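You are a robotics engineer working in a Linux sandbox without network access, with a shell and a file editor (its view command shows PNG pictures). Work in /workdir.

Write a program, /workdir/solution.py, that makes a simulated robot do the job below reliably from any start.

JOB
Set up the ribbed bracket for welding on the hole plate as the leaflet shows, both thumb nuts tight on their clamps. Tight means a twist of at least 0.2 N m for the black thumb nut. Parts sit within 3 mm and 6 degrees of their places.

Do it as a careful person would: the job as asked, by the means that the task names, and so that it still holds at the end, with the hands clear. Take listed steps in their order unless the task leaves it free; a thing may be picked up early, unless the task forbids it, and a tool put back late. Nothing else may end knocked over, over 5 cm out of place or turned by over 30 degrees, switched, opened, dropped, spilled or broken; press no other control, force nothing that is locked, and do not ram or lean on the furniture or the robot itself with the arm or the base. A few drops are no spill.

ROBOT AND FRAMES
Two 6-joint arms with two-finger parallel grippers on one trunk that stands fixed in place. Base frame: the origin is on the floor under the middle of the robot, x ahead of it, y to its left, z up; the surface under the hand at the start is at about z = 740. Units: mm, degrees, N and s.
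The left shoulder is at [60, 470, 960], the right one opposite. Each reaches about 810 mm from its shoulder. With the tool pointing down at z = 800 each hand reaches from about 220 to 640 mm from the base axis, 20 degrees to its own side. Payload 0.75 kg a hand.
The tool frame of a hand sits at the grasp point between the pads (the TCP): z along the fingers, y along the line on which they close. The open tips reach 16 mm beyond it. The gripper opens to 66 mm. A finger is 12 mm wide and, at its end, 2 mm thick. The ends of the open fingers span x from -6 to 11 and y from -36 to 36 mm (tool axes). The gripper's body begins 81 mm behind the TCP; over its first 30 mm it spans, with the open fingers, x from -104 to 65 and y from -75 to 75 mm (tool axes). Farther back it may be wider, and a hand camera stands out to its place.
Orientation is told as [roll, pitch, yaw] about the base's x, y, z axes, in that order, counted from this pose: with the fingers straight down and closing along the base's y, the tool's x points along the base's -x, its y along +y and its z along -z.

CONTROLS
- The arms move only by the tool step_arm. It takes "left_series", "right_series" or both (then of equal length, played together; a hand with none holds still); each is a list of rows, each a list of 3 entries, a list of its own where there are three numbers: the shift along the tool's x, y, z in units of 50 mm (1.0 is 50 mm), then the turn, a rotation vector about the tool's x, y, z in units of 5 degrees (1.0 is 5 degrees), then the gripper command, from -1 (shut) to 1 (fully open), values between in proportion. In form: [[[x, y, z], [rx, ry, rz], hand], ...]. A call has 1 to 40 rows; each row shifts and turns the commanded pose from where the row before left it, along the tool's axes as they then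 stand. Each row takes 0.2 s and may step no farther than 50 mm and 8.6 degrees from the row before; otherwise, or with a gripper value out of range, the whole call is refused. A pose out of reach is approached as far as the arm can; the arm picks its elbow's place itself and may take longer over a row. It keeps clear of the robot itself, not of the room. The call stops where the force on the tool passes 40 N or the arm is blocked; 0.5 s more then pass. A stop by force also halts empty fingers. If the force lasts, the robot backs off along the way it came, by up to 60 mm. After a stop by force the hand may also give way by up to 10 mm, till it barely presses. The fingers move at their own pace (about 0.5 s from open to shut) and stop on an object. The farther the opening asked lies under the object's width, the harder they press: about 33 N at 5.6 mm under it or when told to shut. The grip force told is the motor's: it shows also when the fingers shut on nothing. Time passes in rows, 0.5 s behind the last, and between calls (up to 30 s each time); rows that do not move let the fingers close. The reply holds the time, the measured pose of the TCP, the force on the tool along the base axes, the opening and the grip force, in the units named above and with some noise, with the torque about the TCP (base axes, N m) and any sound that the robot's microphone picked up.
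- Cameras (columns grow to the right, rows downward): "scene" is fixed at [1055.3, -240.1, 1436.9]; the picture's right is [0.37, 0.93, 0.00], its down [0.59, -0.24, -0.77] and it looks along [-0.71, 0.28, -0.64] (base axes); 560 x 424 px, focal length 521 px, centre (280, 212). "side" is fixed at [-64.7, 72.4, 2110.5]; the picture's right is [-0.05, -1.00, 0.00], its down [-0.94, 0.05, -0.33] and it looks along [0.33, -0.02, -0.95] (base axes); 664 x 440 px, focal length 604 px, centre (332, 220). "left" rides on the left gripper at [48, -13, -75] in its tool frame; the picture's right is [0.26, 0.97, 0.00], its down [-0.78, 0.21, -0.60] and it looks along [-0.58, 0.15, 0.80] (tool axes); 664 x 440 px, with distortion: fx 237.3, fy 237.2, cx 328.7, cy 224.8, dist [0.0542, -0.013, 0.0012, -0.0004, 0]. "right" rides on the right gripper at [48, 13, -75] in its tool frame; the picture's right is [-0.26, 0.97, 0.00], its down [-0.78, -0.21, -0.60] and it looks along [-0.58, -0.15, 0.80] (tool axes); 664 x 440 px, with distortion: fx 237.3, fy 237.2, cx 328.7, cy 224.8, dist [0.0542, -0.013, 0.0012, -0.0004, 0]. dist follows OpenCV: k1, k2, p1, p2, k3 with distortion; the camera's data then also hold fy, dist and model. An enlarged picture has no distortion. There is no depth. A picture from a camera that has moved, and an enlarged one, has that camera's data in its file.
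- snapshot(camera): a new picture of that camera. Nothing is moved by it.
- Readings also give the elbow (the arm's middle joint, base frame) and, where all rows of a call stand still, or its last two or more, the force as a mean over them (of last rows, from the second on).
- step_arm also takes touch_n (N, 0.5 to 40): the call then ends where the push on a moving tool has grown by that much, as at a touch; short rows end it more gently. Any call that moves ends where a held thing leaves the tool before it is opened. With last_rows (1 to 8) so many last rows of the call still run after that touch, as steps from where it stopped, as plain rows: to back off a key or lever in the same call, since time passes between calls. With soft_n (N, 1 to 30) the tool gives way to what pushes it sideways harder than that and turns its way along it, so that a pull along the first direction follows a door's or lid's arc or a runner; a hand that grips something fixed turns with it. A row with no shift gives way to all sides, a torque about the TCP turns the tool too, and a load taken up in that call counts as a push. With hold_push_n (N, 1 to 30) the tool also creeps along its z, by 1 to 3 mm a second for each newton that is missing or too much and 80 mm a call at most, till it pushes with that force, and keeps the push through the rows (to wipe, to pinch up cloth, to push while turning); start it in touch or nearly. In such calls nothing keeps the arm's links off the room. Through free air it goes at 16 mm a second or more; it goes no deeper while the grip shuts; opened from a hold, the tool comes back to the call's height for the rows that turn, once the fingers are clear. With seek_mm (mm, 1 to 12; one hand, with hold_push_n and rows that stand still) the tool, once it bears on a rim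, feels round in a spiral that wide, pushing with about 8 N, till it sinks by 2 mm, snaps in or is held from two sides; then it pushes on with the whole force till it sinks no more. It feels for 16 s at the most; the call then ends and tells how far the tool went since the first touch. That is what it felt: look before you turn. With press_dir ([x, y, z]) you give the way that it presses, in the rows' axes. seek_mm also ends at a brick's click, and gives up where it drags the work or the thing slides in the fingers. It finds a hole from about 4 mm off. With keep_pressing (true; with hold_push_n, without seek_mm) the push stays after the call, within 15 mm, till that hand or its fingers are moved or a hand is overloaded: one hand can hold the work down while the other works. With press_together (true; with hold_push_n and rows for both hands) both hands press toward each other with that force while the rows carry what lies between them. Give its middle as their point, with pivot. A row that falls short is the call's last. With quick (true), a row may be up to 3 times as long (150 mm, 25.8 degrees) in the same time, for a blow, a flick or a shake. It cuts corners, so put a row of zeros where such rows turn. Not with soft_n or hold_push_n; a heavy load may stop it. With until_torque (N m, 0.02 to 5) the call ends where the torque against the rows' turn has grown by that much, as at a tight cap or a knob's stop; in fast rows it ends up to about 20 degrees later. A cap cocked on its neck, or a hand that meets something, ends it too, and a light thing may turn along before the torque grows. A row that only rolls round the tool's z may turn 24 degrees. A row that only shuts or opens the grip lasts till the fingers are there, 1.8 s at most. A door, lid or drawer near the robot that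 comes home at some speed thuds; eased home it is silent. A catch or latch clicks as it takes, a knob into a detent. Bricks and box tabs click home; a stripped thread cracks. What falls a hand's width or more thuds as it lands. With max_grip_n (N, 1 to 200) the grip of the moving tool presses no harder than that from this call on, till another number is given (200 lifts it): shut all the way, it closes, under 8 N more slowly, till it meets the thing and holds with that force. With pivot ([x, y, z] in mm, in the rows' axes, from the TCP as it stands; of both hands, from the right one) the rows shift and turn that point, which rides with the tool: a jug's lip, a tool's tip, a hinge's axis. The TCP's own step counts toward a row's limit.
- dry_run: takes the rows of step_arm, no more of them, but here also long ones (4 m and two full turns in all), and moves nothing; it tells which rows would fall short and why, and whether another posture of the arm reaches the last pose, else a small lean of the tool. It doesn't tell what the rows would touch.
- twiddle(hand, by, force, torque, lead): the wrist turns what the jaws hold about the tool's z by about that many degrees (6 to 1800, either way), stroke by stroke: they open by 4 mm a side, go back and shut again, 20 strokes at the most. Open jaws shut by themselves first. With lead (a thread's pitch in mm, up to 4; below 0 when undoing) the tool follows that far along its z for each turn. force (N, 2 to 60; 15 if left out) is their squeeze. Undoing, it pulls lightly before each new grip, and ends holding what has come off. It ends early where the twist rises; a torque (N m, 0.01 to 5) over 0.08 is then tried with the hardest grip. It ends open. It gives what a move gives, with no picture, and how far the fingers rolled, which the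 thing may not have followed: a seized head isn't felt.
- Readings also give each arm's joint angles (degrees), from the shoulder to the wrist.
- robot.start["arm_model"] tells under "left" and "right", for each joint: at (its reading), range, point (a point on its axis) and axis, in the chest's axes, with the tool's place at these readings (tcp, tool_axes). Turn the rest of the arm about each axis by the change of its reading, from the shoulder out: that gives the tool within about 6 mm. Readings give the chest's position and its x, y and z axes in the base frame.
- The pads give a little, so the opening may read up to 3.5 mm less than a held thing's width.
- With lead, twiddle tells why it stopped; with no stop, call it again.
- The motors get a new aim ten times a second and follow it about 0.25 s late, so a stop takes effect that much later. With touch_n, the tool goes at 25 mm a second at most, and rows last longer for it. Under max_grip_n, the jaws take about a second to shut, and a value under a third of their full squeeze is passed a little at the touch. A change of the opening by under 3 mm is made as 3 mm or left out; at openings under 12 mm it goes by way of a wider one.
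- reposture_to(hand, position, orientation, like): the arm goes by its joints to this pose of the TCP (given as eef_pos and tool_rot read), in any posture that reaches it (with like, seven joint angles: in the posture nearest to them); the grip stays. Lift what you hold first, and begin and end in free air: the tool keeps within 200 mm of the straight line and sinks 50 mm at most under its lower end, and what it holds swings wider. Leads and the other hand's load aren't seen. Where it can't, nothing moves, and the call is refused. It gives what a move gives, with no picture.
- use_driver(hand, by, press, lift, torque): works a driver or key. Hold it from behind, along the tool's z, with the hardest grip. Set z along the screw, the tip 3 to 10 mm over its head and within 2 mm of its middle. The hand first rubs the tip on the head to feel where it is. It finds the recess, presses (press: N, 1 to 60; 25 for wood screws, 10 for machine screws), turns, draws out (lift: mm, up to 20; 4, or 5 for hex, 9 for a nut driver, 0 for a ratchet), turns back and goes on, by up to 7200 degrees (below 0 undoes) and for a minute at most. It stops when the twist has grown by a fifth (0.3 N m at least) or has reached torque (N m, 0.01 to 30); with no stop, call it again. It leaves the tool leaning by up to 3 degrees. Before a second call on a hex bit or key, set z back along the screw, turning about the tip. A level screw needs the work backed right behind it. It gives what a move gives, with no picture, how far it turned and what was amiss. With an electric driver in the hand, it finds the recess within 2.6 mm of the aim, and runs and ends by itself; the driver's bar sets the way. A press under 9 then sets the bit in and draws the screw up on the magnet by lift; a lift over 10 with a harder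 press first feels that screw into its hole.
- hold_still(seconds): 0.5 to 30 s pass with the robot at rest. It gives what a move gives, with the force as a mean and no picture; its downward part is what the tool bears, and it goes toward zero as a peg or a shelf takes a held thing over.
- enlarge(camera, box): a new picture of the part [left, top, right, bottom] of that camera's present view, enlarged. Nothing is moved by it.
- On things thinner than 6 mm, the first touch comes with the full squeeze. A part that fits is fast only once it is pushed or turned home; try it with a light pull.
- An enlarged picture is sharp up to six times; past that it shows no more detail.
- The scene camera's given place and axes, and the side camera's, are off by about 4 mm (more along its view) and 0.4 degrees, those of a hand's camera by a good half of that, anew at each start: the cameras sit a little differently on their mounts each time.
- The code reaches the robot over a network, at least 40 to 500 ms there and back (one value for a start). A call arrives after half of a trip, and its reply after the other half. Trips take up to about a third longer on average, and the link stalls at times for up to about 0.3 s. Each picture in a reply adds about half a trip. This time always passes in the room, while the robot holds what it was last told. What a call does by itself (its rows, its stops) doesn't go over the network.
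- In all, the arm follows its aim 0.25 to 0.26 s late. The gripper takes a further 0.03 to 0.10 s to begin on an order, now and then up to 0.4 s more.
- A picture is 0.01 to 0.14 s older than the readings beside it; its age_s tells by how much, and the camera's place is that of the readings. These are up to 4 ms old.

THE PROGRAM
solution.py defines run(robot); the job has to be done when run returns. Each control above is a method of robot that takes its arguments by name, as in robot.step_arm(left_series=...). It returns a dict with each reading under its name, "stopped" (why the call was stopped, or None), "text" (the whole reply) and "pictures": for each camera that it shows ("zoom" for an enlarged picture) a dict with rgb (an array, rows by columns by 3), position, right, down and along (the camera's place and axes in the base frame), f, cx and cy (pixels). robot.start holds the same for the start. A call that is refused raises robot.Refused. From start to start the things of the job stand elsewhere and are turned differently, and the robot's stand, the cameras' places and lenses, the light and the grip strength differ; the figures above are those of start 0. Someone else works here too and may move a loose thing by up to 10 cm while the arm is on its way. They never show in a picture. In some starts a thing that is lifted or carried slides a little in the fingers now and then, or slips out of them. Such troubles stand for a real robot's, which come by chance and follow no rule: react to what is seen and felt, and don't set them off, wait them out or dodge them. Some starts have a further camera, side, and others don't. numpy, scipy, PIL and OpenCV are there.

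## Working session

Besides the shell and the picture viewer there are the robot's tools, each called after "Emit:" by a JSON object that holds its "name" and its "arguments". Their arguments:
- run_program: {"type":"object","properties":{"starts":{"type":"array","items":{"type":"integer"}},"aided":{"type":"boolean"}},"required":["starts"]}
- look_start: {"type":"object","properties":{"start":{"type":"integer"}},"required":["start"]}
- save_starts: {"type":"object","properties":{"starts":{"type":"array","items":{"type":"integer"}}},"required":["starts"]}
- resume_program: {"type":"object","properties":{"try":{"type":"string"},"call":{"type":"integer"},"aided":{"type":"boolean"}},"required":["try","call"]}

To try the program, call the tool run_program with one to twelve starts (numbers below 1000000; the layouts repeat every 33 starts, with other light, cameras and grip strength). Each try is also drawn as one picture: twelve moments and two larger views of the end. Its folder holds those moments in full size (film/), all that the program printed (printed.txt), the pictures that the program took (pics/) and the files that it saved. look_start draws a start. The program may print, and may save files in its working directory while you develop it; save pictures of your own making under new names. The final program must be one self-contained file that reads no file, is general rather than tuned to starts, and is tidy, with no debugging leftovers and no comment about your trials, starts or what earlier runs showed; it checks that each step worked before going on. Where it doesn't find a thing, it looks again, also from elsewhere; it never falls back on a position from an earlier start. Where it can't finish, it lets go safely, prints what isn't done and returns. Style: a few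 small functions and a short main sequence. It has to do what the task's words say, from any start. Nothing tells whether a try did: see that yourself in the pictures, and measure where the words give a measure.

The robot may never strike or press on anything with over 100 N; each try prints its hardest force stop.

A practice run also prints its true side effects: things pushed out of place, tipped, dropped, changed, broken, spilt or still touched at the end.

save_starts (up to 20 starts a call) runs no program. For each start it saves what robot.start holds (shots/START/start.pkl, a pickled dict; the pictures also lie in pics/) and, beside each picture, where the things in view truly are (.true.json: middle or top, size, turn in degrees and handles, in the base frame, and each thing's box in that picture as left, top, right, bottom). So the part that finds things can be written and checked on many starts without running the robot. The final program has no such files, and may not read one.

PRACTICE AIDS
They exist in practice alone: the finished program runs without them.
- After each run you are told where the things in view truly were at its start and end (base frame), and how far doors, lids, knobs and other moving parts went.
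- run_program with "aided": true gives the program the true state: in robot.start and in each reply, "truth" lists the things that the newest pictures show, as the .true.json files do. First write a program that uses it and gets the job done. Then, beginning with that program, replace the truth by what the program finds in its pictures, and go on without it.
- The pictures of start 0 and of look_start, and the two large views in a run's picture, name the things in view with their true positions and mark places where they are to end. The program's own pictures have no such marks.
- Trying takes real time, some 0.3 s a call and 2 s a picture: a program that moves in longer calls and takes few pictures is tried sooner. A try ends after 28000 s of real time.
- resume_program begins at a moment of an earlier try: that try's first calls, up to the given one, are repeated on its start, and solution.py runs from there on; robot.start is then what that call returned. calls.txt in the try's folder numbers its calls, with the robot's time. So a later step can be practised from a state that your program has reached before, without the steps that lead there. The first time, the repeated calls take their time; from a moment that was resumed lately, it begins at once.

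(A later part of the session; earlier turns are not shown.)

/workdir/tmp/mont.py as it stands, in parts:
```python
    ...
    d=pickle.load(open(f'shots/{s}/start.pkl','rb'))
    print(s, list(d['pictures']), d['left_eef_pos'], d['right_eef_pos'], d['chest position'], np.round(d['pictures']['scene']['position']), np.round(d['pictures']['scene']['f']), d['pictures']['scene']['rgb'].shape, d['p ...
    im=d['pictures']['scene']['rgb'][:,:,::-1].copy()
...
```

View /workdir/tmp/m0.png

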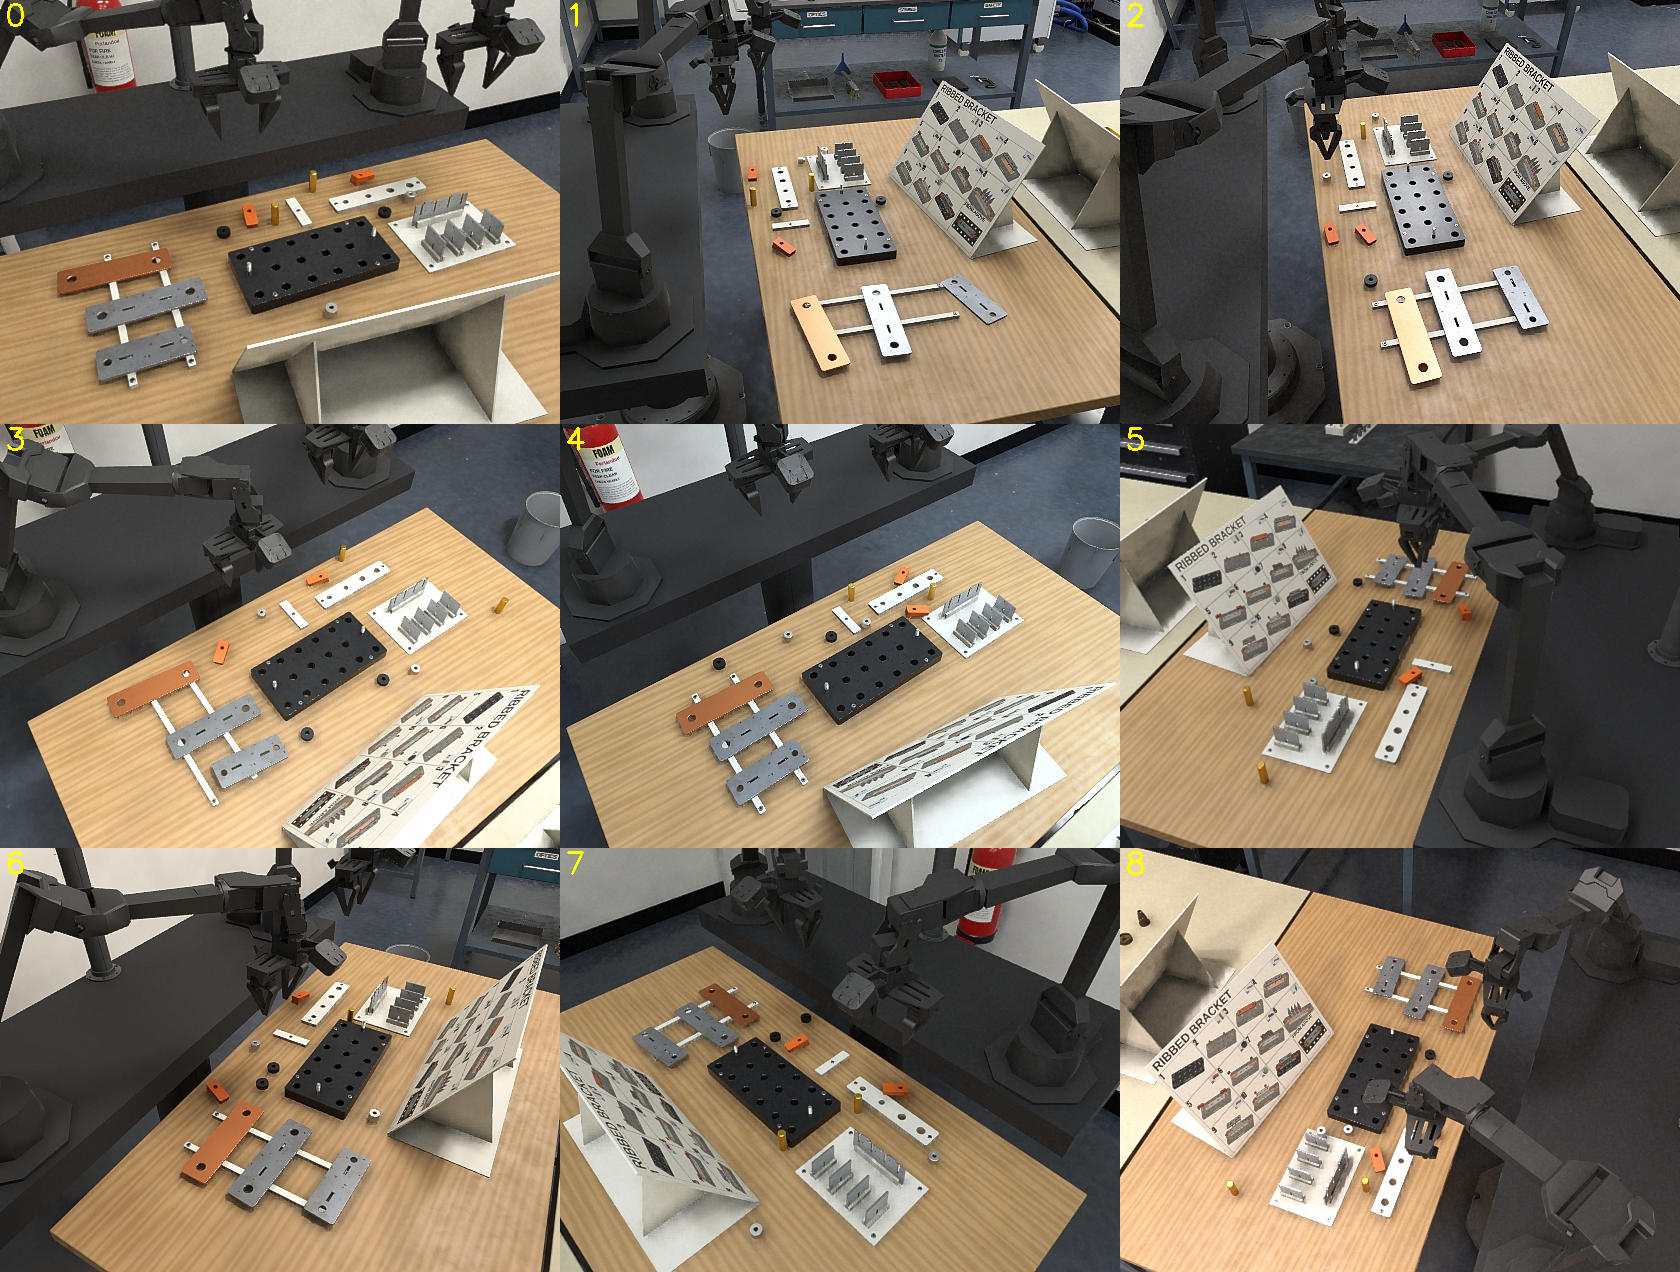

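View /workdir/tmp/m9.png

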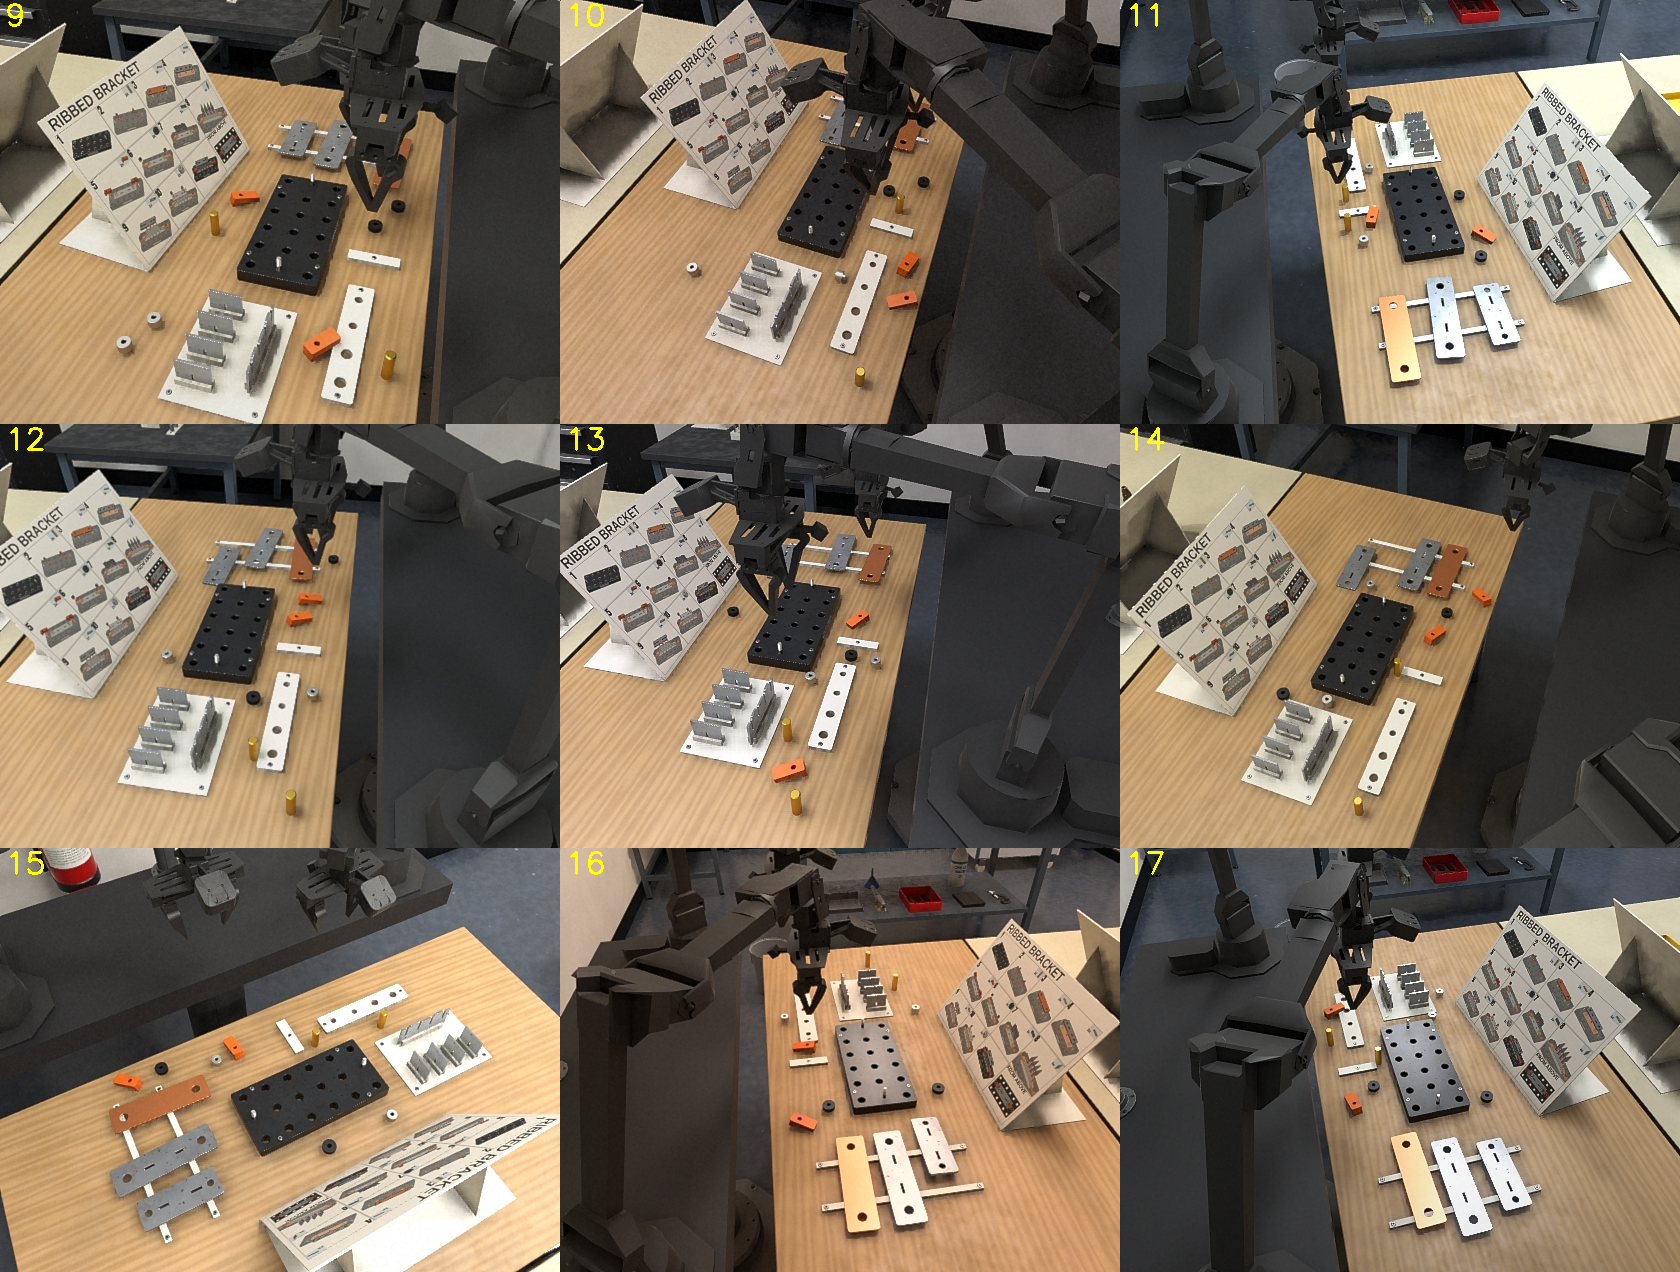

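```bash
cd /workdir; cat > tmp/tr.py <<'E'
import pickle, numpy as np, json,glob
for s in list(range(20))+[33,34,35]:
    d=pickle.load(open(f'shots/{s}/start.pkl','rb'))
    seen={}
    for f in glob.glob(f'shots/{s}/pics/*.true.json'):
        for t in json.load(open(f))['things']:
            seen[(t['name'],tuple(t['centre']))]=t
    print(s, 'side' in d['pictures'], len(seen))
    o=''
    for k in sorted(seen):
        t=seen[k]; o+=f"{k[0].split()[-1] if 'plate' not in k[0] else k[0].split()[1]}({k[1][0]:.0f},{k[1][1]:.0f},{k[1][2]:.0f}|{t['yaw']:.0f}{'|T%d'%t['tilt'] if t['tilt'] not in(0,11) else ''}) "
    print('  ',o)
sz=set()
for s in list(range(20))+list(range(33,53)):
    for f in glob.glob(f'shots/{s}/pics/*.true.json'):
        for t in json.load(open(f))['things']:
            sz.add((t['name'],tuple(t['size'])))
print(sorted(sz))
print([s for s in range(33,53) if 'side' not in pickle.load(open(f'shots/{s}/start.pkl','rb'))['pictures']])
E
python3 tmp/tr.py
```

```text
0 True 16
   nut(298,-61,748|-66) nut(363,268,748|-171) foot(429,-237,752|-91) rib(498,294,770|0) rib(498,338,770|0) rib(498,382,770|0) rib(498,426,770|0) top(527,-256,753|-91) web(420,360,775|-90) backing(326,-276,752|-93) pin(228,166,766|-54) pin(301,48,766|130) clamp(233,288,747|-76) clamp(270,5,747|172) boss(338,347,750|-36) boss(558,50,750|126) 
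1 True 16
   nut(362,-39,748|-129) nut(638,-38,748|-174) foot(523,-470,752|-92) rib(598,94,770|0) rib(598,138,770|0) rib(598,182,770|0) rib(598,226,770|0) top(724,-443,743|-72) web(520,160,775|-90) backing(388,-476,752|-81) pin(310,25,766|-117) pin(472,66,766|62) clamp(322,176,747|83) clamp(360,-190,747|128) boss(471,226,751|86|T90) boss(548,269,750|24) 
2 True 16
   nut(383,-235,748|-57) nut(645,72,748|-60) foot(525,-340,752|-90) rib(598,194,770|0) rib(598,238,770|0) rib(598,282,770|0) rib(598,326,770|0) top(668,-338,753|-89) web(520,260,775|-90) backing(436,-372,752|-87) pin(379,359,766|-111) pin(455,313,766|51) clamp(316,-80,747|96) clamp(394,-99,747|116) boss(327,132,750|65) boss(509,412,750|-139) 
3 True 16
   nut(606,110,748|99) nut(611,-107,748|95) foot(484,-256,752|-94) rib(548,244,770|0) rib(548,288,770|0) rib(548,332,770|0) rib(548,376,770|0) top(592,-234,752|-96|T7) web(470,310,775|-90) backing(331,-320,752|-96) pin(262,273,766|109) pin(623,482,766|109) clamp(285,173,747|71) clamp(336,-149,747|131) boss(297,-11,750|170) boss(628,187,750|-90) 
4 True 16
   nut(334,-356,748|140) nut(415,-107,748|92) foot(521,-356,752|-90) rib(598,144,770|0) rib(598,188,770|0) rib(598,232,770|0) rib(598,276,770|0) top(615,-390,753|-90) web(520,210,775|-90) backing(431,-387,752|-92) pin(338,8,766|80) pin(451,175,766|-54) clamp(354,162,747|120) clamp(471,112,749|-121|T5) boss(356,-188,750|178) boss(430,-14,750|-87) 
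5 True 16
   nut(559,59,748|-84) nut(583,-155,748|-37) foot(426,-238,752|-85) rib(498,294,770|0) rib(498,338,770|0) rib(498,382,770|0) rib(498,426,770|0) top(515,-240,753|-90) web(420,360,775|-90) backing(336,-239,752|-92) pin(502,515,766|36) pin(633,345,766|-119) clamp(268,-120,747|115) clamp(323,165,751|-117|T2) boss(527,250,750|20) boss(598,131,750|-139) 
6 True 16
   nut(311,-17,748|33) nut(317,-74,748|-155) foot(438,-237,752|-93) rib(498,294,770|0) rib(498,338,770|0) rib(498,382,770|0) rib(498,426,770|0) top(564,-224,753|-93) web(420,360,775|-90) backing(335,-240,752|-90) pin(391,232,766|-151) pin(588,461,766|149) clamp(227,276,747|-99) clamp(247,-142,747|159) boss(233,31,750|-136) boss(560,-41,750|52) 
7 True 16
   nut(228,-55,748|79) nut(329,-54,748|-127) foot(423,-211,752|-87) rib(498,294,770|0) rib(498,338,770|0) rib(498,382,770|0) rib(498,426,770|0) top(546,-219,753|-85) web(420,360,775|-90) backing(335,-240,752|-90) pin(349,241,766|-149) pin(520,203,766|-7) clamp(256,265,751|134|T1) clamp(308,1,747|166) boss(335,428,750|-37) boss(664,305,750|49) 
8 True 16
   nut(348,171,748|149) nut(431,-40,748|52) foot(513,-241,752|-92) rib(598,294,770|0) rib(598,338,770|0) rib(598,382,770|0) rib(598,426,770|0) top(626,-258,753|-86) web(520,360,775|-90) backing(403,-237,752|-90) pin(452,354,766|115) pin(724,462,766|-120) clamp(346,39,747|110) clamp(453,282,747|-54) boss(544,236,750|39) boss(601,263,755|170) 
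9 True 16
   nut(265,-53,748|-97) nut(300,20,748|98) foot(428,-243,752|-93) rib(498,294,770|0) rib(498,338,770|0) rib(498,382,770|0) rib(498,426,770|0) top(515,-240,753|-90) web(420,360,775|-90) backing(293,-209,752|-93) pin(239,335,766|94) pin(586,113,766|171) clamp(339,315,751|50|T1) clamp(565,5,747|36) boss(600,342,750|72) boss(623,397,750|61) 
10 True 16
   nut(305,-98,748|-73) nut(374,-44,748|-26) foot(464,-291,752|-91) rib(548,244,770|0) rib(548,288,770|0) rib(548,332,770|0) rib(548,376,770|0) top(563,-231,752|-91|T7) web(470,310,775|-90) backing(385,-290,752|-90) pin(303,390,766|1) pin(338,0,766|-172) clamp(274,219,747|-152) clamp(284,134,747|76) boss(402,208,751|-87|T90) boss(684,294,750|129) 
11 True 16
   nut(641,-148,748|79) nut(648,61,748|-122) foot(519,-291,752|-97) rib(598,244,770|0) rib(598,288,770|0) rib(598,332,770|0) rib(598,376,770|0) top(623,-307,753|-90) web(520,310,775|-90) backing(417,-322,752|-92) pin(359,1,766|36) pin(367,106,766|-61) clamp(421,24,751|-109) clamp(667,-84,747|137) boss(388,-50,750|109) boss(442,209,750|-151) 
12 True 16
   nut(295,-293,748|23) nut(407,205,748|-169) foot(484,-322,752|-95) rib(548,244,770|0) rib(548,288,770|0) rib(548,332,770|0) rib(548,376,770|0) top(577,-219,751|-95|T6) web(470,310,775|-90) backing(374,-287,752|-87) pin(305,412,766|138) pin(380,327,766|-8) clamp(336,-115,747|14) clamp(351,-40,747|33) boss(297,179,750|-21) boss(605,123,750|120) 
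13 True 16
   nut(345,152,748|-22) nut(656,64,748|-121) foot(466,-274,752|-87) rib(548,294,770|0) rib(548,338,770|0) rib(548,382,770|0) rib(548,426,770|0) top(610,-183,752|-86|T7) web(470,360,775|-90) backing(358,-239,752|-92) pin(355,519,766|-23) pin(412,388,766|-98) clamp(356,26,747|-127) clamp(387,457,747|-153) boss(290,162,750|42) boss(412,239,750|-130) 
14 True 16
   nut(442,-94,748|171) nut(705,256,748|68) foot(560,-238,752|-91) rib(648,294,770|0) rib(648,338,770|0) rib(648,382,770|0) rib(648,426,770|0) top(713,-169,751|-90|T6) web(570,360,775|-90) backing(485,-240,752|-90) pin(452,440,766|10) pin(494,115,766|151) clamp(376,-177,747|137) clamp(449,-17,747|68) boss(608,240,750|-80) boss(651,-119,750|-10) 
15 True 16
   nut(289,-224,748|97) nut(605,-3,748|179) foot(482,-288,752|-88) rib(548,244,770|0) rib(548,288,770|0) rib(548,332,770|0) rib(548,376,770|0) top(565,-290,753|-90) web(470,310,775|-90) backing(366,-254,752|-93) pin(382,94,766|30) pin(408,248,766|69) clamp(285,-297,747|44) clamp(311,-67,747|4) boss(327,-113,750|2) boss(607,138,750|-15) 
16 True 16
   nut(369,-99,748|175) nut(620,-84,748|-103) foot(475,-290,752|-90) rib(548,244,770|0) rib(548,288,770|0) rib(548,332,770|0) rib(548,376,770|0) top(561,-233,752|-92|T7) web(470,310,775|-90) backing(395,-290,752|-92) pin(573,486,766|-116) pin(625,341,766|173) clamp(310,-135,747|152) clamp(335,108,747|-15) boss(293,235,750|-103) boss(654,220,750|106) 
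17 True 16
   nut(316,-11,748|77) nut(557,-105,748|34) foot(425,-290,752|-90) rib(498,244,770|0) rib(498,288,770|0) rib(498,332,770|0) rib(498,376,770|0) top(515,-290,753|-90) web(420,310,775|-90) backing(349,-257,752|-89) pin(240,158,766|159) pin(344,66,766|-81) clamp(261,-47,747|-79) clamp(268,274,751|-159|T1) boss(519,186,750|-156) boss(569,278,750|31) 
18 True 16
   nut(341,-346,748|-122) nut(560,85,748|104) foot(425,-240,752|-90) rib(498,294,770|0) rib(498,338,770|0) rib(498,382,770|0) rib(498,426,770|0) top(531,-174,751|-100|T6) web(420,360,775|-90) backing(339,-208,752|-89) pin(250,188,766|-173) pin(633,491,766|-157) clamp(322,-59,747|100) clamp(373,359,749|-170|T5) boss(236,299,750|-174) boss(557,208,750|-158) 
19 True 16
   nut(333,-260,748|159) nut(387,-276,748|10) foot(473,-422,752|-93) rib(548,144,770|0) rib(548,188,770|0) rib(548,232,770|0) rib(548,276,770|0) top(591,-316,751|-90|T6) web(470,210,775|-90) backing(368,-424,752|-90) pin(294,97,766|147) pin(605,-61,766|-66) clamp(290,-115,747|-163) clamp(365,-143,747|45) boss(462,99,750|-140) boss(495,356,750|-153) 
33 True 16
   nut(298,-61,748|-66) nut(363,268,748|-171) foot(429,-237,752|-91) rib(498,294,770|0) rib(498,338,770|0) rib(498,382,770|0) rib(498,426,770|0) top(527,-256,753|-91) web(420,360,775|-90) backing(325,-277,752|-93) pin(228,166,766|-54) pin(301,48,766|130) clamp(233,288,747|-76) clamp(270,5,747|172) boss(338,347,750|-36) boss(558,49,750|126) 
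34 True 16
   nut(362,-39,748|-129) nut(638,-38,748|-174) foot(524,-470,752|-92) rib(598,94,770|0) rib(598,138,770|0) rib(598,182,770|0) rib(598,226,770|0) top(725,-443,743|-72) web(520,160,775|-90) backing(388,-475,752|-81) pin(310,25,766|-117) pin(472,66,766|62) clamp(322,176,747|83) clamp(360,-190,747|128) boss(471,226,751|86|T90) boss(548,269,750|24) 
35 True 16
   nut(383,-235,748|-57) nut(645,72,748|-60) foot(525,-340,752|-90) rib(598,194,770|0) rib(598,238,770|0) rib(598,282,770|0) rib(598,326,770|0) top(668,-338,753|-89) web(520,260,775|-90) backing(436,-372,752|-87) pin(379,359,766|-111) pin(455,313,766|51) clamp(316,-80,747|96) clamp(394,-99,747|116) boss(327,132,750|65) boss(509,412,750|-139) 
[('black thumb nut', (27.0, 27.0, 16.0)), ('bracket foot plate', (200.0, 56.0, 5.0)), ('bracket rib', (54.0, 4.0, 50.0)), ('bracket top plate', (150.0, 56.0, 6.0)), ('bracket web', (124.0, 4.0, 59.0)), ('copper backing plate', (200.0, 56.0, 4.0)), ('locating pin', (16.0, 16.0, 52.0)), ('strap clamp', (55.0, 24.0, 21.0)), ('weld boss', (22.0, 22.0, 20.0))]
[]
```

```bash
cd /workdir; cat > tmp/tr2.py <<'E'
import pickle, numpy as np, json,glob,cv2
def rect(p,z,x0,x1,y0,y1,res):
    xs=np.arange(x1,x0,-res); ys=np.arange(y1,y0,-res)
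    X,Y=np.meshgrid(xs,ys,indexing='ij')
    P=np.stack([X,Y,np.full_like(X,z)],-1)-p['position']
    u=P@p['right']/(P@p['along'])*p['f']+p['cx']; v=P@p['down']/(P@p['along'])*p['f']+p['cy']
    return cv2.remap(p['rgb'][:,:,::-1].copy(),(u-.5).astype('f4'),(v-.5).astype('f4'),cv2.INTER_CUBIC)
for s in range(20):
    d=pickle.load(open(f'shots/{s}/start.pkl','rb'))
    am=d['arm_model']
    print(s,am['left']['point'][1],am['right']['point'][1], d['chest axes'], np.round(d['pictures']['side']['position']),d['pictures']['side']['f'])
ims=[]
for s in (0,1,14):
    d=pickle.load(open(f'shots/{s}/start.pkl','rb'))
    im=rect(d['pictures']['side'],765,100,900,-700,700,1.5)
    for x in range(100,900,100):
        r=int((900-x)/1.5); cv2.line(im,(0,r),(im.shape[1],r),(0,255,0),1); cv2.putText(im,str(x),(0,r),0,.4,(0,255,255))
    for y in range(-700,700,100):
        c=int((700-y)/1.5); cv2.line(im,(c,0),(c,im.shape[0]),(0,255,0),1); cv2.putText(im,str(y),(c,10),0,.4,(0,255,255))
    for sy in (470,-470): cv2.circle(im,(int((700-sy)/1.5),int((900-60)/1.5)),int(600/1.5),(0,0,255),1)
    ims.append(im)
cv2.imwrite('tmp/a.png',np.vstack(ims))
E
python3 tmp/tr2.py
```

```text
0 [60.0, 470.0, 0.0] [60.0, -470.0, 0.0] [[1.0, 0.0, 0.0], [0.0, 1.0, 0.0], [0.0, 0.0, 1.0]] [ -65.   72. 2110.] 604.4
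1 [60.0, 470.0, 0.0] [60.0, -470.0, 0.0] [[1.0, -0.0002, 0.0], [0.0002, 1.0, 0.0], [0.0, 0.0, 1.0]] [ 298. -409. 1853.] 352.2
2 [60.0, 470.0, 0.0] [60.0, -470.0, 0.0] [[1.0, 0.0, 0.0], [0.0, 1.0, 0.0], [0.0, 0.0, 1.0]] [  98.  224. 2190.] 604.4
3 [60.0, 470.0, 0.0] [60.0, -470.0, 0.0] [[1.0, 0.0, 0.0], [0.0, 1.0, 0.0], [0.0, 0.0, 1.0]] [ 238. -156. 1881.] 518.4
4 [60.0, 470.0, 0.0] [60.0, -470.0, 0.0] [[1.0, -0.0002, 0.0], [0.0002, 1.0, 0.0], [0.0, 0.0, 1.0]] [ 108. -215. 1772.] 491.2
5 [60.0, 470.0, 0.0] [60.0, -470.0, 0.0] [[1.0, -0.0002, 0.0], [0.0002, 1.0, 0.0], [0.0, 0.0, 1.0]] [ 751. -183. 2118.] 604.4
6 [60.0, 470.0, 0.0] [60.0, -470.0, 0.0] [[1.0, 0.0, 0.0], [0.0, 1.0, 0.0], [0.0, 0.0, 1.0]] [   7.  180. 2210.] 604.4
7 [60.0, 470.0, 0.0] [60.0, -470.0, 0.0] [[1.0, -0.0002, 0.0], [0.0002, 1.0, 0.0], [0.0, 0.0, 1.0]] [ 166.   -9. 1843.] 378.7
8 [60.0, 470.0, 0.0] [60.0, -470.0, 0.0] [[1.0, 0.0, 0.0], [0.0, 1.0, 0.0], [0.0, 0.0, 1.0]] [ 210.  152. 1846.] 604.4
9 [60.0, 470.0, 0.0] [60.0, -470.0, 0.0] [[1.0, -0.0002, 0.0], [0.0002, 1.0, 0.0], [0.0, 0.0, 1.0]] [  62.  179. 1809.] 584.3
10 [60.0, 470.0, 0.0] [60.0, -470.0, 0.0] [[1.0, 0.0, 0.0], [0.0, 1.0, 0.0], [0.0, 0.0, 1.0]] [ 180.    8. 1789.] 519.2
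11 [60.0, 470.0, 0.0] [60.0, -470.0, 0.0] [[1.0, -0.0002, 0.0], [0.0002, 1.0, 0.0], [0.0, 0.0, 1.0]] [ 234.  -41. 1814.] 532.2
12 [60.0, 470.0, 0.0] [60.0, -470.0, 0.0] [[1.0, 0.0, 0.0], [0.0, 1.0, 0.0], [0.0, 0.0, 1.0]] [ 518.   -6. 1851.] 481.9
13 [60.0, 470.0, 0.0] [60.0, -470.0, 0.0] [[1.0, -0.0002, 0.0], [0.0002, 1.0, 0.0], [0.0, 0.0, 1.0]] [ 213.  -68. 1859.] 424.0
14 [60.0, 470.0, 0.0] [60.0, -470.0, 0.0] [[1.0, -0.0002, 0.0], [0.0002, 1.0, 0.0], [0.0, 0.0, 1.0]] [ 284.  184. 1954.] 602.0
15 [60.0, 470.0, 0.0] [60.0, -470.0, 0.0] [[1.0, -0.0002, 0.0], [0.0002, 1.0, 0.0], [0.0, 0.0, 1.0]] [ 221. -271. 1788.] 477.1
16 [60.0, 470.0, 0.0] [60.0, -470.0, 0.0] [[1.0, 0.0, 0.0], [0.0, 1.0, 0.0], [0.0, 0.0, 1.0]] [ 104.  102. 2202.] 604.4
17 [60.0, 470.0, 0.0] [60.0, -470.0, 0.0] [[1.0, -0.0002, 0.0], [0.0002, 1.0, 0.0], [0.0, 0.0, 1.0]] [ 672.    6. 1763.] 563.4
18 [60.0, 470.0, 0.0] [60.0, -470.0, 0.0] [[1.0, 0.0, 0.0], [0.0, 1.0, 0.0], [0.0, 0.0, 1.0]] [ 455.  -44. 1913.] 453.3
19 [60.0, 470.0, 0.0] [60.0, -470.0, 0.0] [[1.0, 0.0, 0.0], [0.0, 1.0, 0.0], [0.0, 0.0, 1.0]] [ 554. -251. 1844.] 437.7
```

View /workdir/tmp/a.png

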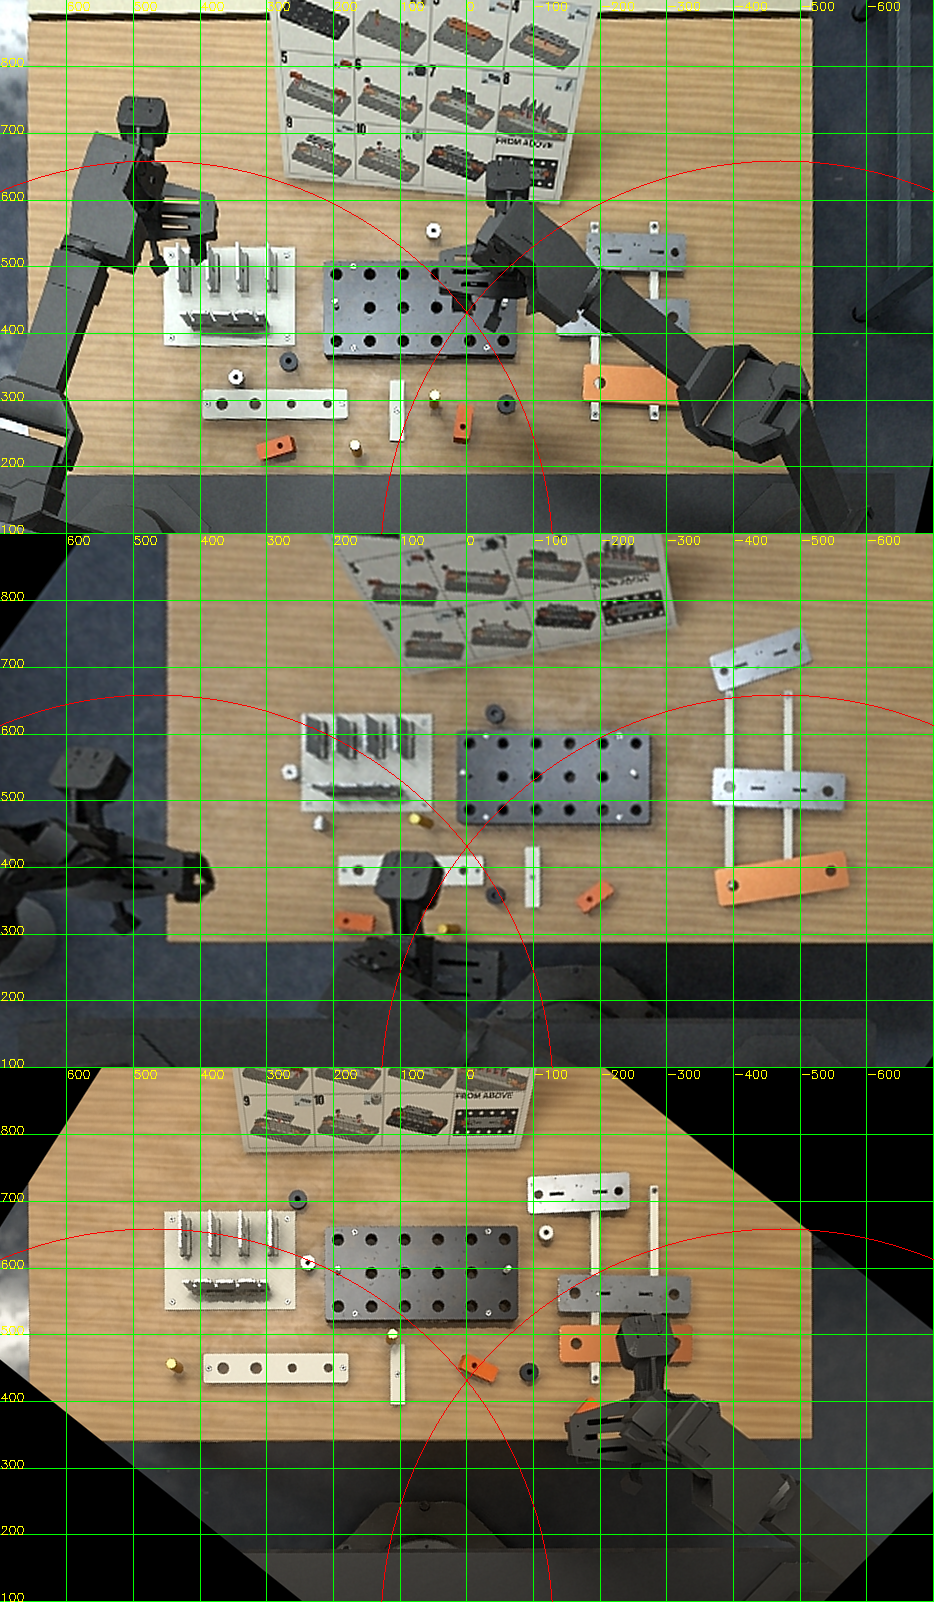

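```bash
cd /workdir; cat > dev.py <<'E'
import numpy as np, time, pickle
from scipy.spatial.transform import Rotation as Rot
R0=np.diag([-1.,1,-1])
def rv(v): return Rot.from_rotvec(np.radians(v)).as_matrix()
def T_(R=np.eye(3),p=(0,0,0)):
    T=np.eye(4);T[:3,:3]=R;T[:3,3]=p;return T
def pose(r,h): return T_(Rot.from_euler('xyz',r[h+'_tool_rot'],degrees=True).as_matrix()@R0,r[h+'_eef_pos'])
def tool(p,yaw=0,tilt=0):
    return T_(rv([0,0,yaw])@rv([0,-tilt,0])@R0,p)
def rows(A,B,g,step=40,turn=8):
    w=np.degrees(Rot.from_matrix(A[:3,:3].T@B[:3,:3]).as_rotvec()); d=B[:3,3]-A[:3,3]
    n=max(1,int(np.ceil(max(np.linalg.norm(d)/step,np.linalg.norm(w)/turn))))
    return [[((A[:3,:3]@rv(w*i/n)).T@d/n/50).tolist(),(w/n/5).tolist(),g] for i in range(n)]
def err(A,B):
    return np.round(np.r_[B[:3,3]-A[:3,3],np.degrees(Rot.from_matrix(B[:3,:3]@A[:3,:3].T).as_rotvec())],2)
E
cat > solution.py <<'E'
import sys; sys.path.insert(0,'/workdir')
from dev import *
def run(robot):
    h='left'; r=robot.start
    A=pose(r,h); B=tool([400,120,900],-30,0)
    t=time.time()
    r=robot.step_arm(left_series=rows(A,B,1)); print(r['text'],list(r['pictures']) if 'pictures' in r else None,time.time()-t)
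    print('err',err(B,pose(r,h)))
    Z=[[0,0,0],[0,0,0],1]
    for i in range(4):
        t=time.time(); r=robot.step_arm(left_series=[Z]); print('zero',err(B,pose(r,h)),r['t'],time.time()-t)
    r=robot.hold_still(seconds=2); print('hold',err(B,pose(r,h)))
    for ax in range(3):
      for s in (1,1,1,1,1,1,-1,-1,-1,-1,-1,-1,5,-5):
        d=[0,0,0]; d[ax]=s/50
        r=robot.step_arm(left_series=[[d,[0,0,0],1]]); print(ax,s,err(B,pose(r,h)),r['left_joint angles'],r['left_contact_force'])
    t=time.time(); s=robot.snapshot(camera='left'); print(s['text'],list(s),time.time()-t)
E
```

```text
(no output)
```

Emit:
{"name": "run_program", "arguments": {"starts": [0]}}

```text
start 0: the program ran to its end; ended at 50 s after 49 calls; force stops 0; side effects: none; picture: runs/004_start0/film.png
truly, at the start (base frame, mm): copper backing plate middle [326.0, -276.0, 752.0], turned -93.0 degrees; bracket foot plate middle [429.0, -237.0, 752.0], turned -91.0 degrees; bracket top plate middle [527.0, -256.0, 753.0], turned -91.0 degrees; bracket web middle [420.0, 360.0, 775.0], turned -90.0 degrees; bracket rib middle [498.0, 426.0, 770.0], turned 0.0 degrees; bracket rib middle [498.0, 382.0, 770.0], turned 0.0 degrees; bracket rib middle [498.0, 338.0, 770.0], turned 0.0 degrees; bracket rib middle [498.0, 294.0, 770.0], turned 0.0 degrees; locating pin middle [228.0, 166.0, 766.0], turned -54.0 degrees; weld boss middle [338.0, 347.0, 750.0], turned -36.0 degrees; strap clamp middle [233.0, 288.0, 747.0], turned -76.0 degrees; locating pin middle [301.0, 48.0, 766.0], turned 130.0 degrees; weld boss middle [558.0, 50.0, 750.0], turned 126.0 degrees; strap clamp middle [270.0, 5.0, 747.0], turned 172.0 degrees; black thumb nut middle [363.0,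 268.0, 748.0], turned -171.0 degrees; black thumb nut middle [298.0, -61.0, 748.0], turned -66.0 degrees
truly, at the end (base frame, mm): copper backing plate middle [326.0, -276.0, 752.0], turned -93.0 degrees; bracket foot plate middle [429.0, -237.0, 752.0], turned -91.0 degrees; bracket top plate middle [527.0, -256.0, 753.0], turned -91.0 degrees; bracket web middle [420.0, 360.0, 775.0], turned -90.0 degrees; bracket rib middle [498.0, 426.0, 770.0], turned 0.0 degrees; bracket rib middle [498.0, 382.0, 770.0], turned 0.0 degrees; bracket rib middle [498.0, 338.0, 770.0], turned 0.0 degrees; bracket rib middle [498.0, 294.0, 770.0], turned 0.0 degrees; locating pin middle [228.0, 166.0, 766.0], turned -54.0 degrees; weld boss middle [338.0, 347.0, 750.0], turned -36.0 degrees; strap clamp middle [233.0, 288.0, 747.0], turned -76.0 degrees; locating pin middle [301.0, 48.0, 766.0], turned 130.0 degrees; weld boss middle [558.0, 50.0, 750.0], turned 126.0 degrees; strap clamp middle [270.0, 5.0, 747.0], turned 172.0 degrees; black thumb nut middle [363.0, 268.0, 748.0], turned -171.0 degrees; black thumb nut middle [298.0, -61.0, 748.0], turned -66.0 degrees
 4.2  -1.4   0.53 -0.08  0.1 ] [45.5, 30.1, 0.0, 77.6, -0.4, 72.6, 15.6] [-0.1, 0.2, 1.5]
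1 1 [ 3.1   4.9  -1.4   0.53 -0.08  0.1 ] [45.4, 30.1, 0.0, 77.6, -0.4, 72.6, 15.5] [4.8, -5.8, 2.8]
1 -1 [ 3.1   5.   -1.5   0.53 -0.08  0.1 ] [45.3, 30.1, 0.0, 77.6, -0.4, 72.6, 15.5] [1.4, -1.9, 2.2]
1 -1 [ 3.1   5.   -1.6   0.53 -0.08  0.1 ] [45.3, 30.1, 0.0, 77.6, -0.4, 72.6, 15.5] [-1.8, 0.5, 0.1]
1 -1 [ 3.1   5.   -1.6   0.53 -0.08  0.1 ] [45.3, 30.1, 0.0, 77.6, -0.4, 72.6, 15.6] [-4.4, 3.8, 0.4]
1 -1 [ 2.3   4.2  -1.6   0.53 -0.08  0.1 ] [45.5, 30.1, 0.0, 77.6, -0.4, 72.6, 15.7] [-5.9, 6.5, -0.3]
1 -1 [ 1.5   3.2  -1.4   0.53 -0.08  0.1 ] [45.6, 30.1, 0.0, 77.6, -0.4, 72.6, 15.8] [-6.6, 6.7, -0.1]
1 -1 [ 1.4   2.3  -1.5   0.48 -0.16  0.1 ] [45.7, 30.2, 0.0, 77.5, -0.5, 72.6, 15.9] [-11.5, 11.1, -1.4]
1 5 [ 3.1   3.8  -1.3   0.48 -0.16  0.1 ] [45.4, 30.2, 0.0, 77.4, -0.5, 72.6, 15.6] [-0.5, -0.6, 1.5]
1 -5 [ 2.2   2.9  -1.3   0.48 -0.16  0.1 ] [45.6, 30.2, 0.0, 77.4, -0.5, 72.6, 15.8] [-2.9, 3.3, 0.3]
2 1 [ 2.    2.6  -1.3   0.48 -0.16  0.1 ] [45.6, 30.2, 0.0, 77.4, -0.5, 72.6, 15.9] [-6.1, 4.6, 1.3]
2 1 [ 2.    2.5  -1.4   0.48 -0.16  0.1 ] [45.7, 30.2, 0.0, 77.4, -0.5, 72.6, 15.9] [-3.8, 4.6, 2.2]
2 1 [ 2.1   2.   -1.5   0.43 -0.25  0.1 ] [45.7, 30.2, 0.0, 77.4, -0.5, 72.5, 15.9] [-3.3, 4.6, 2.0]
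2 1 [ 2.2   1.1  -1.6   0.25 -0.37  0.1 ] [45.7, 30.3, 0.0, 77.4, -0.5, 72.3, 15.9] [0.2, 0.1, 3.9]
2 1 [ 2.1   1.1  -1.9   0.25 -0.37  0.1 ] [45.8, 30.3, 0.0, 77.4, -0.5, 72.3, 15.9] [-0.9, 1.4, 4.7]
2 1 [ 2.5   0.5  -2.6   0.2  -0.46  0.1 ] [45.8, 30.4, 0.0, 77.4, -0.5, 72.0, 15.9] [0.7, 0.5, 3.9]
2 -1 [ 2.4   0.6  -3.    0.2  -0.46  0.1 ] [45.8, 30.4, 0.0, 77.5, -0.5, 72.0, 15.9] [3.1, -1.7, 3.1]
2 -1 [ 2.2   0.7  -3.3   0.2  -0.46  0.1 ] [45.8, 30.4, 0.0, 77.5, -0.5, 72.0, 15.9] [1.5, -1.6, 2.5]
2 -1 [ 2.    0.9  -3.5   0.25 -0.37  0.1 ] [45.8, 30.4, 0.0, 77.5, -0.5, 72.0, 16.0] [-2.5, 4.4, 0.0]
2 -1 [ 1.7   1.2  -3.5   0.38 -0.34  0.1 ] [45.8, 30.4, 0.0, 77.5, -0.5, 72.2, 16.0] [-2.0, 2.0, -0.4]
2 -1 [ 1.4   1.6  -3.6   0.48 -0.16  0.1 ] [45.8, 30.4, 0.0, 77.5, -0.5, 72.3, 16.0] [-2.1, 2.9, -1.2]
2 -1 [ 1.    2.1  -3.6   0.67 -0.04  0.1 ] [45.8, 30.4, 0.0, 77.5, -0.5, 72.5, 16.0] [-4.5, 6.4, -2.3]
2 5 [ 1.8   1.2  -3.6   0.43 -0.25  0.1 ] [45.8, 30.4, 0.0, 77.5, -0.5, 72.2, 16.0] [-2.1, 3.5, 2.8]
2 -5 [ 1.1   1.7  -4.4   0.67 -0.04  0.1 ] [45.8, 30.5, 0.0, 77.5, -0.5, 72.5, 16.0] [-1.8, 2.1, -2.2]
taken ['stopped', 'text', 'taken', 'pictures'] 1.338817834854126
```

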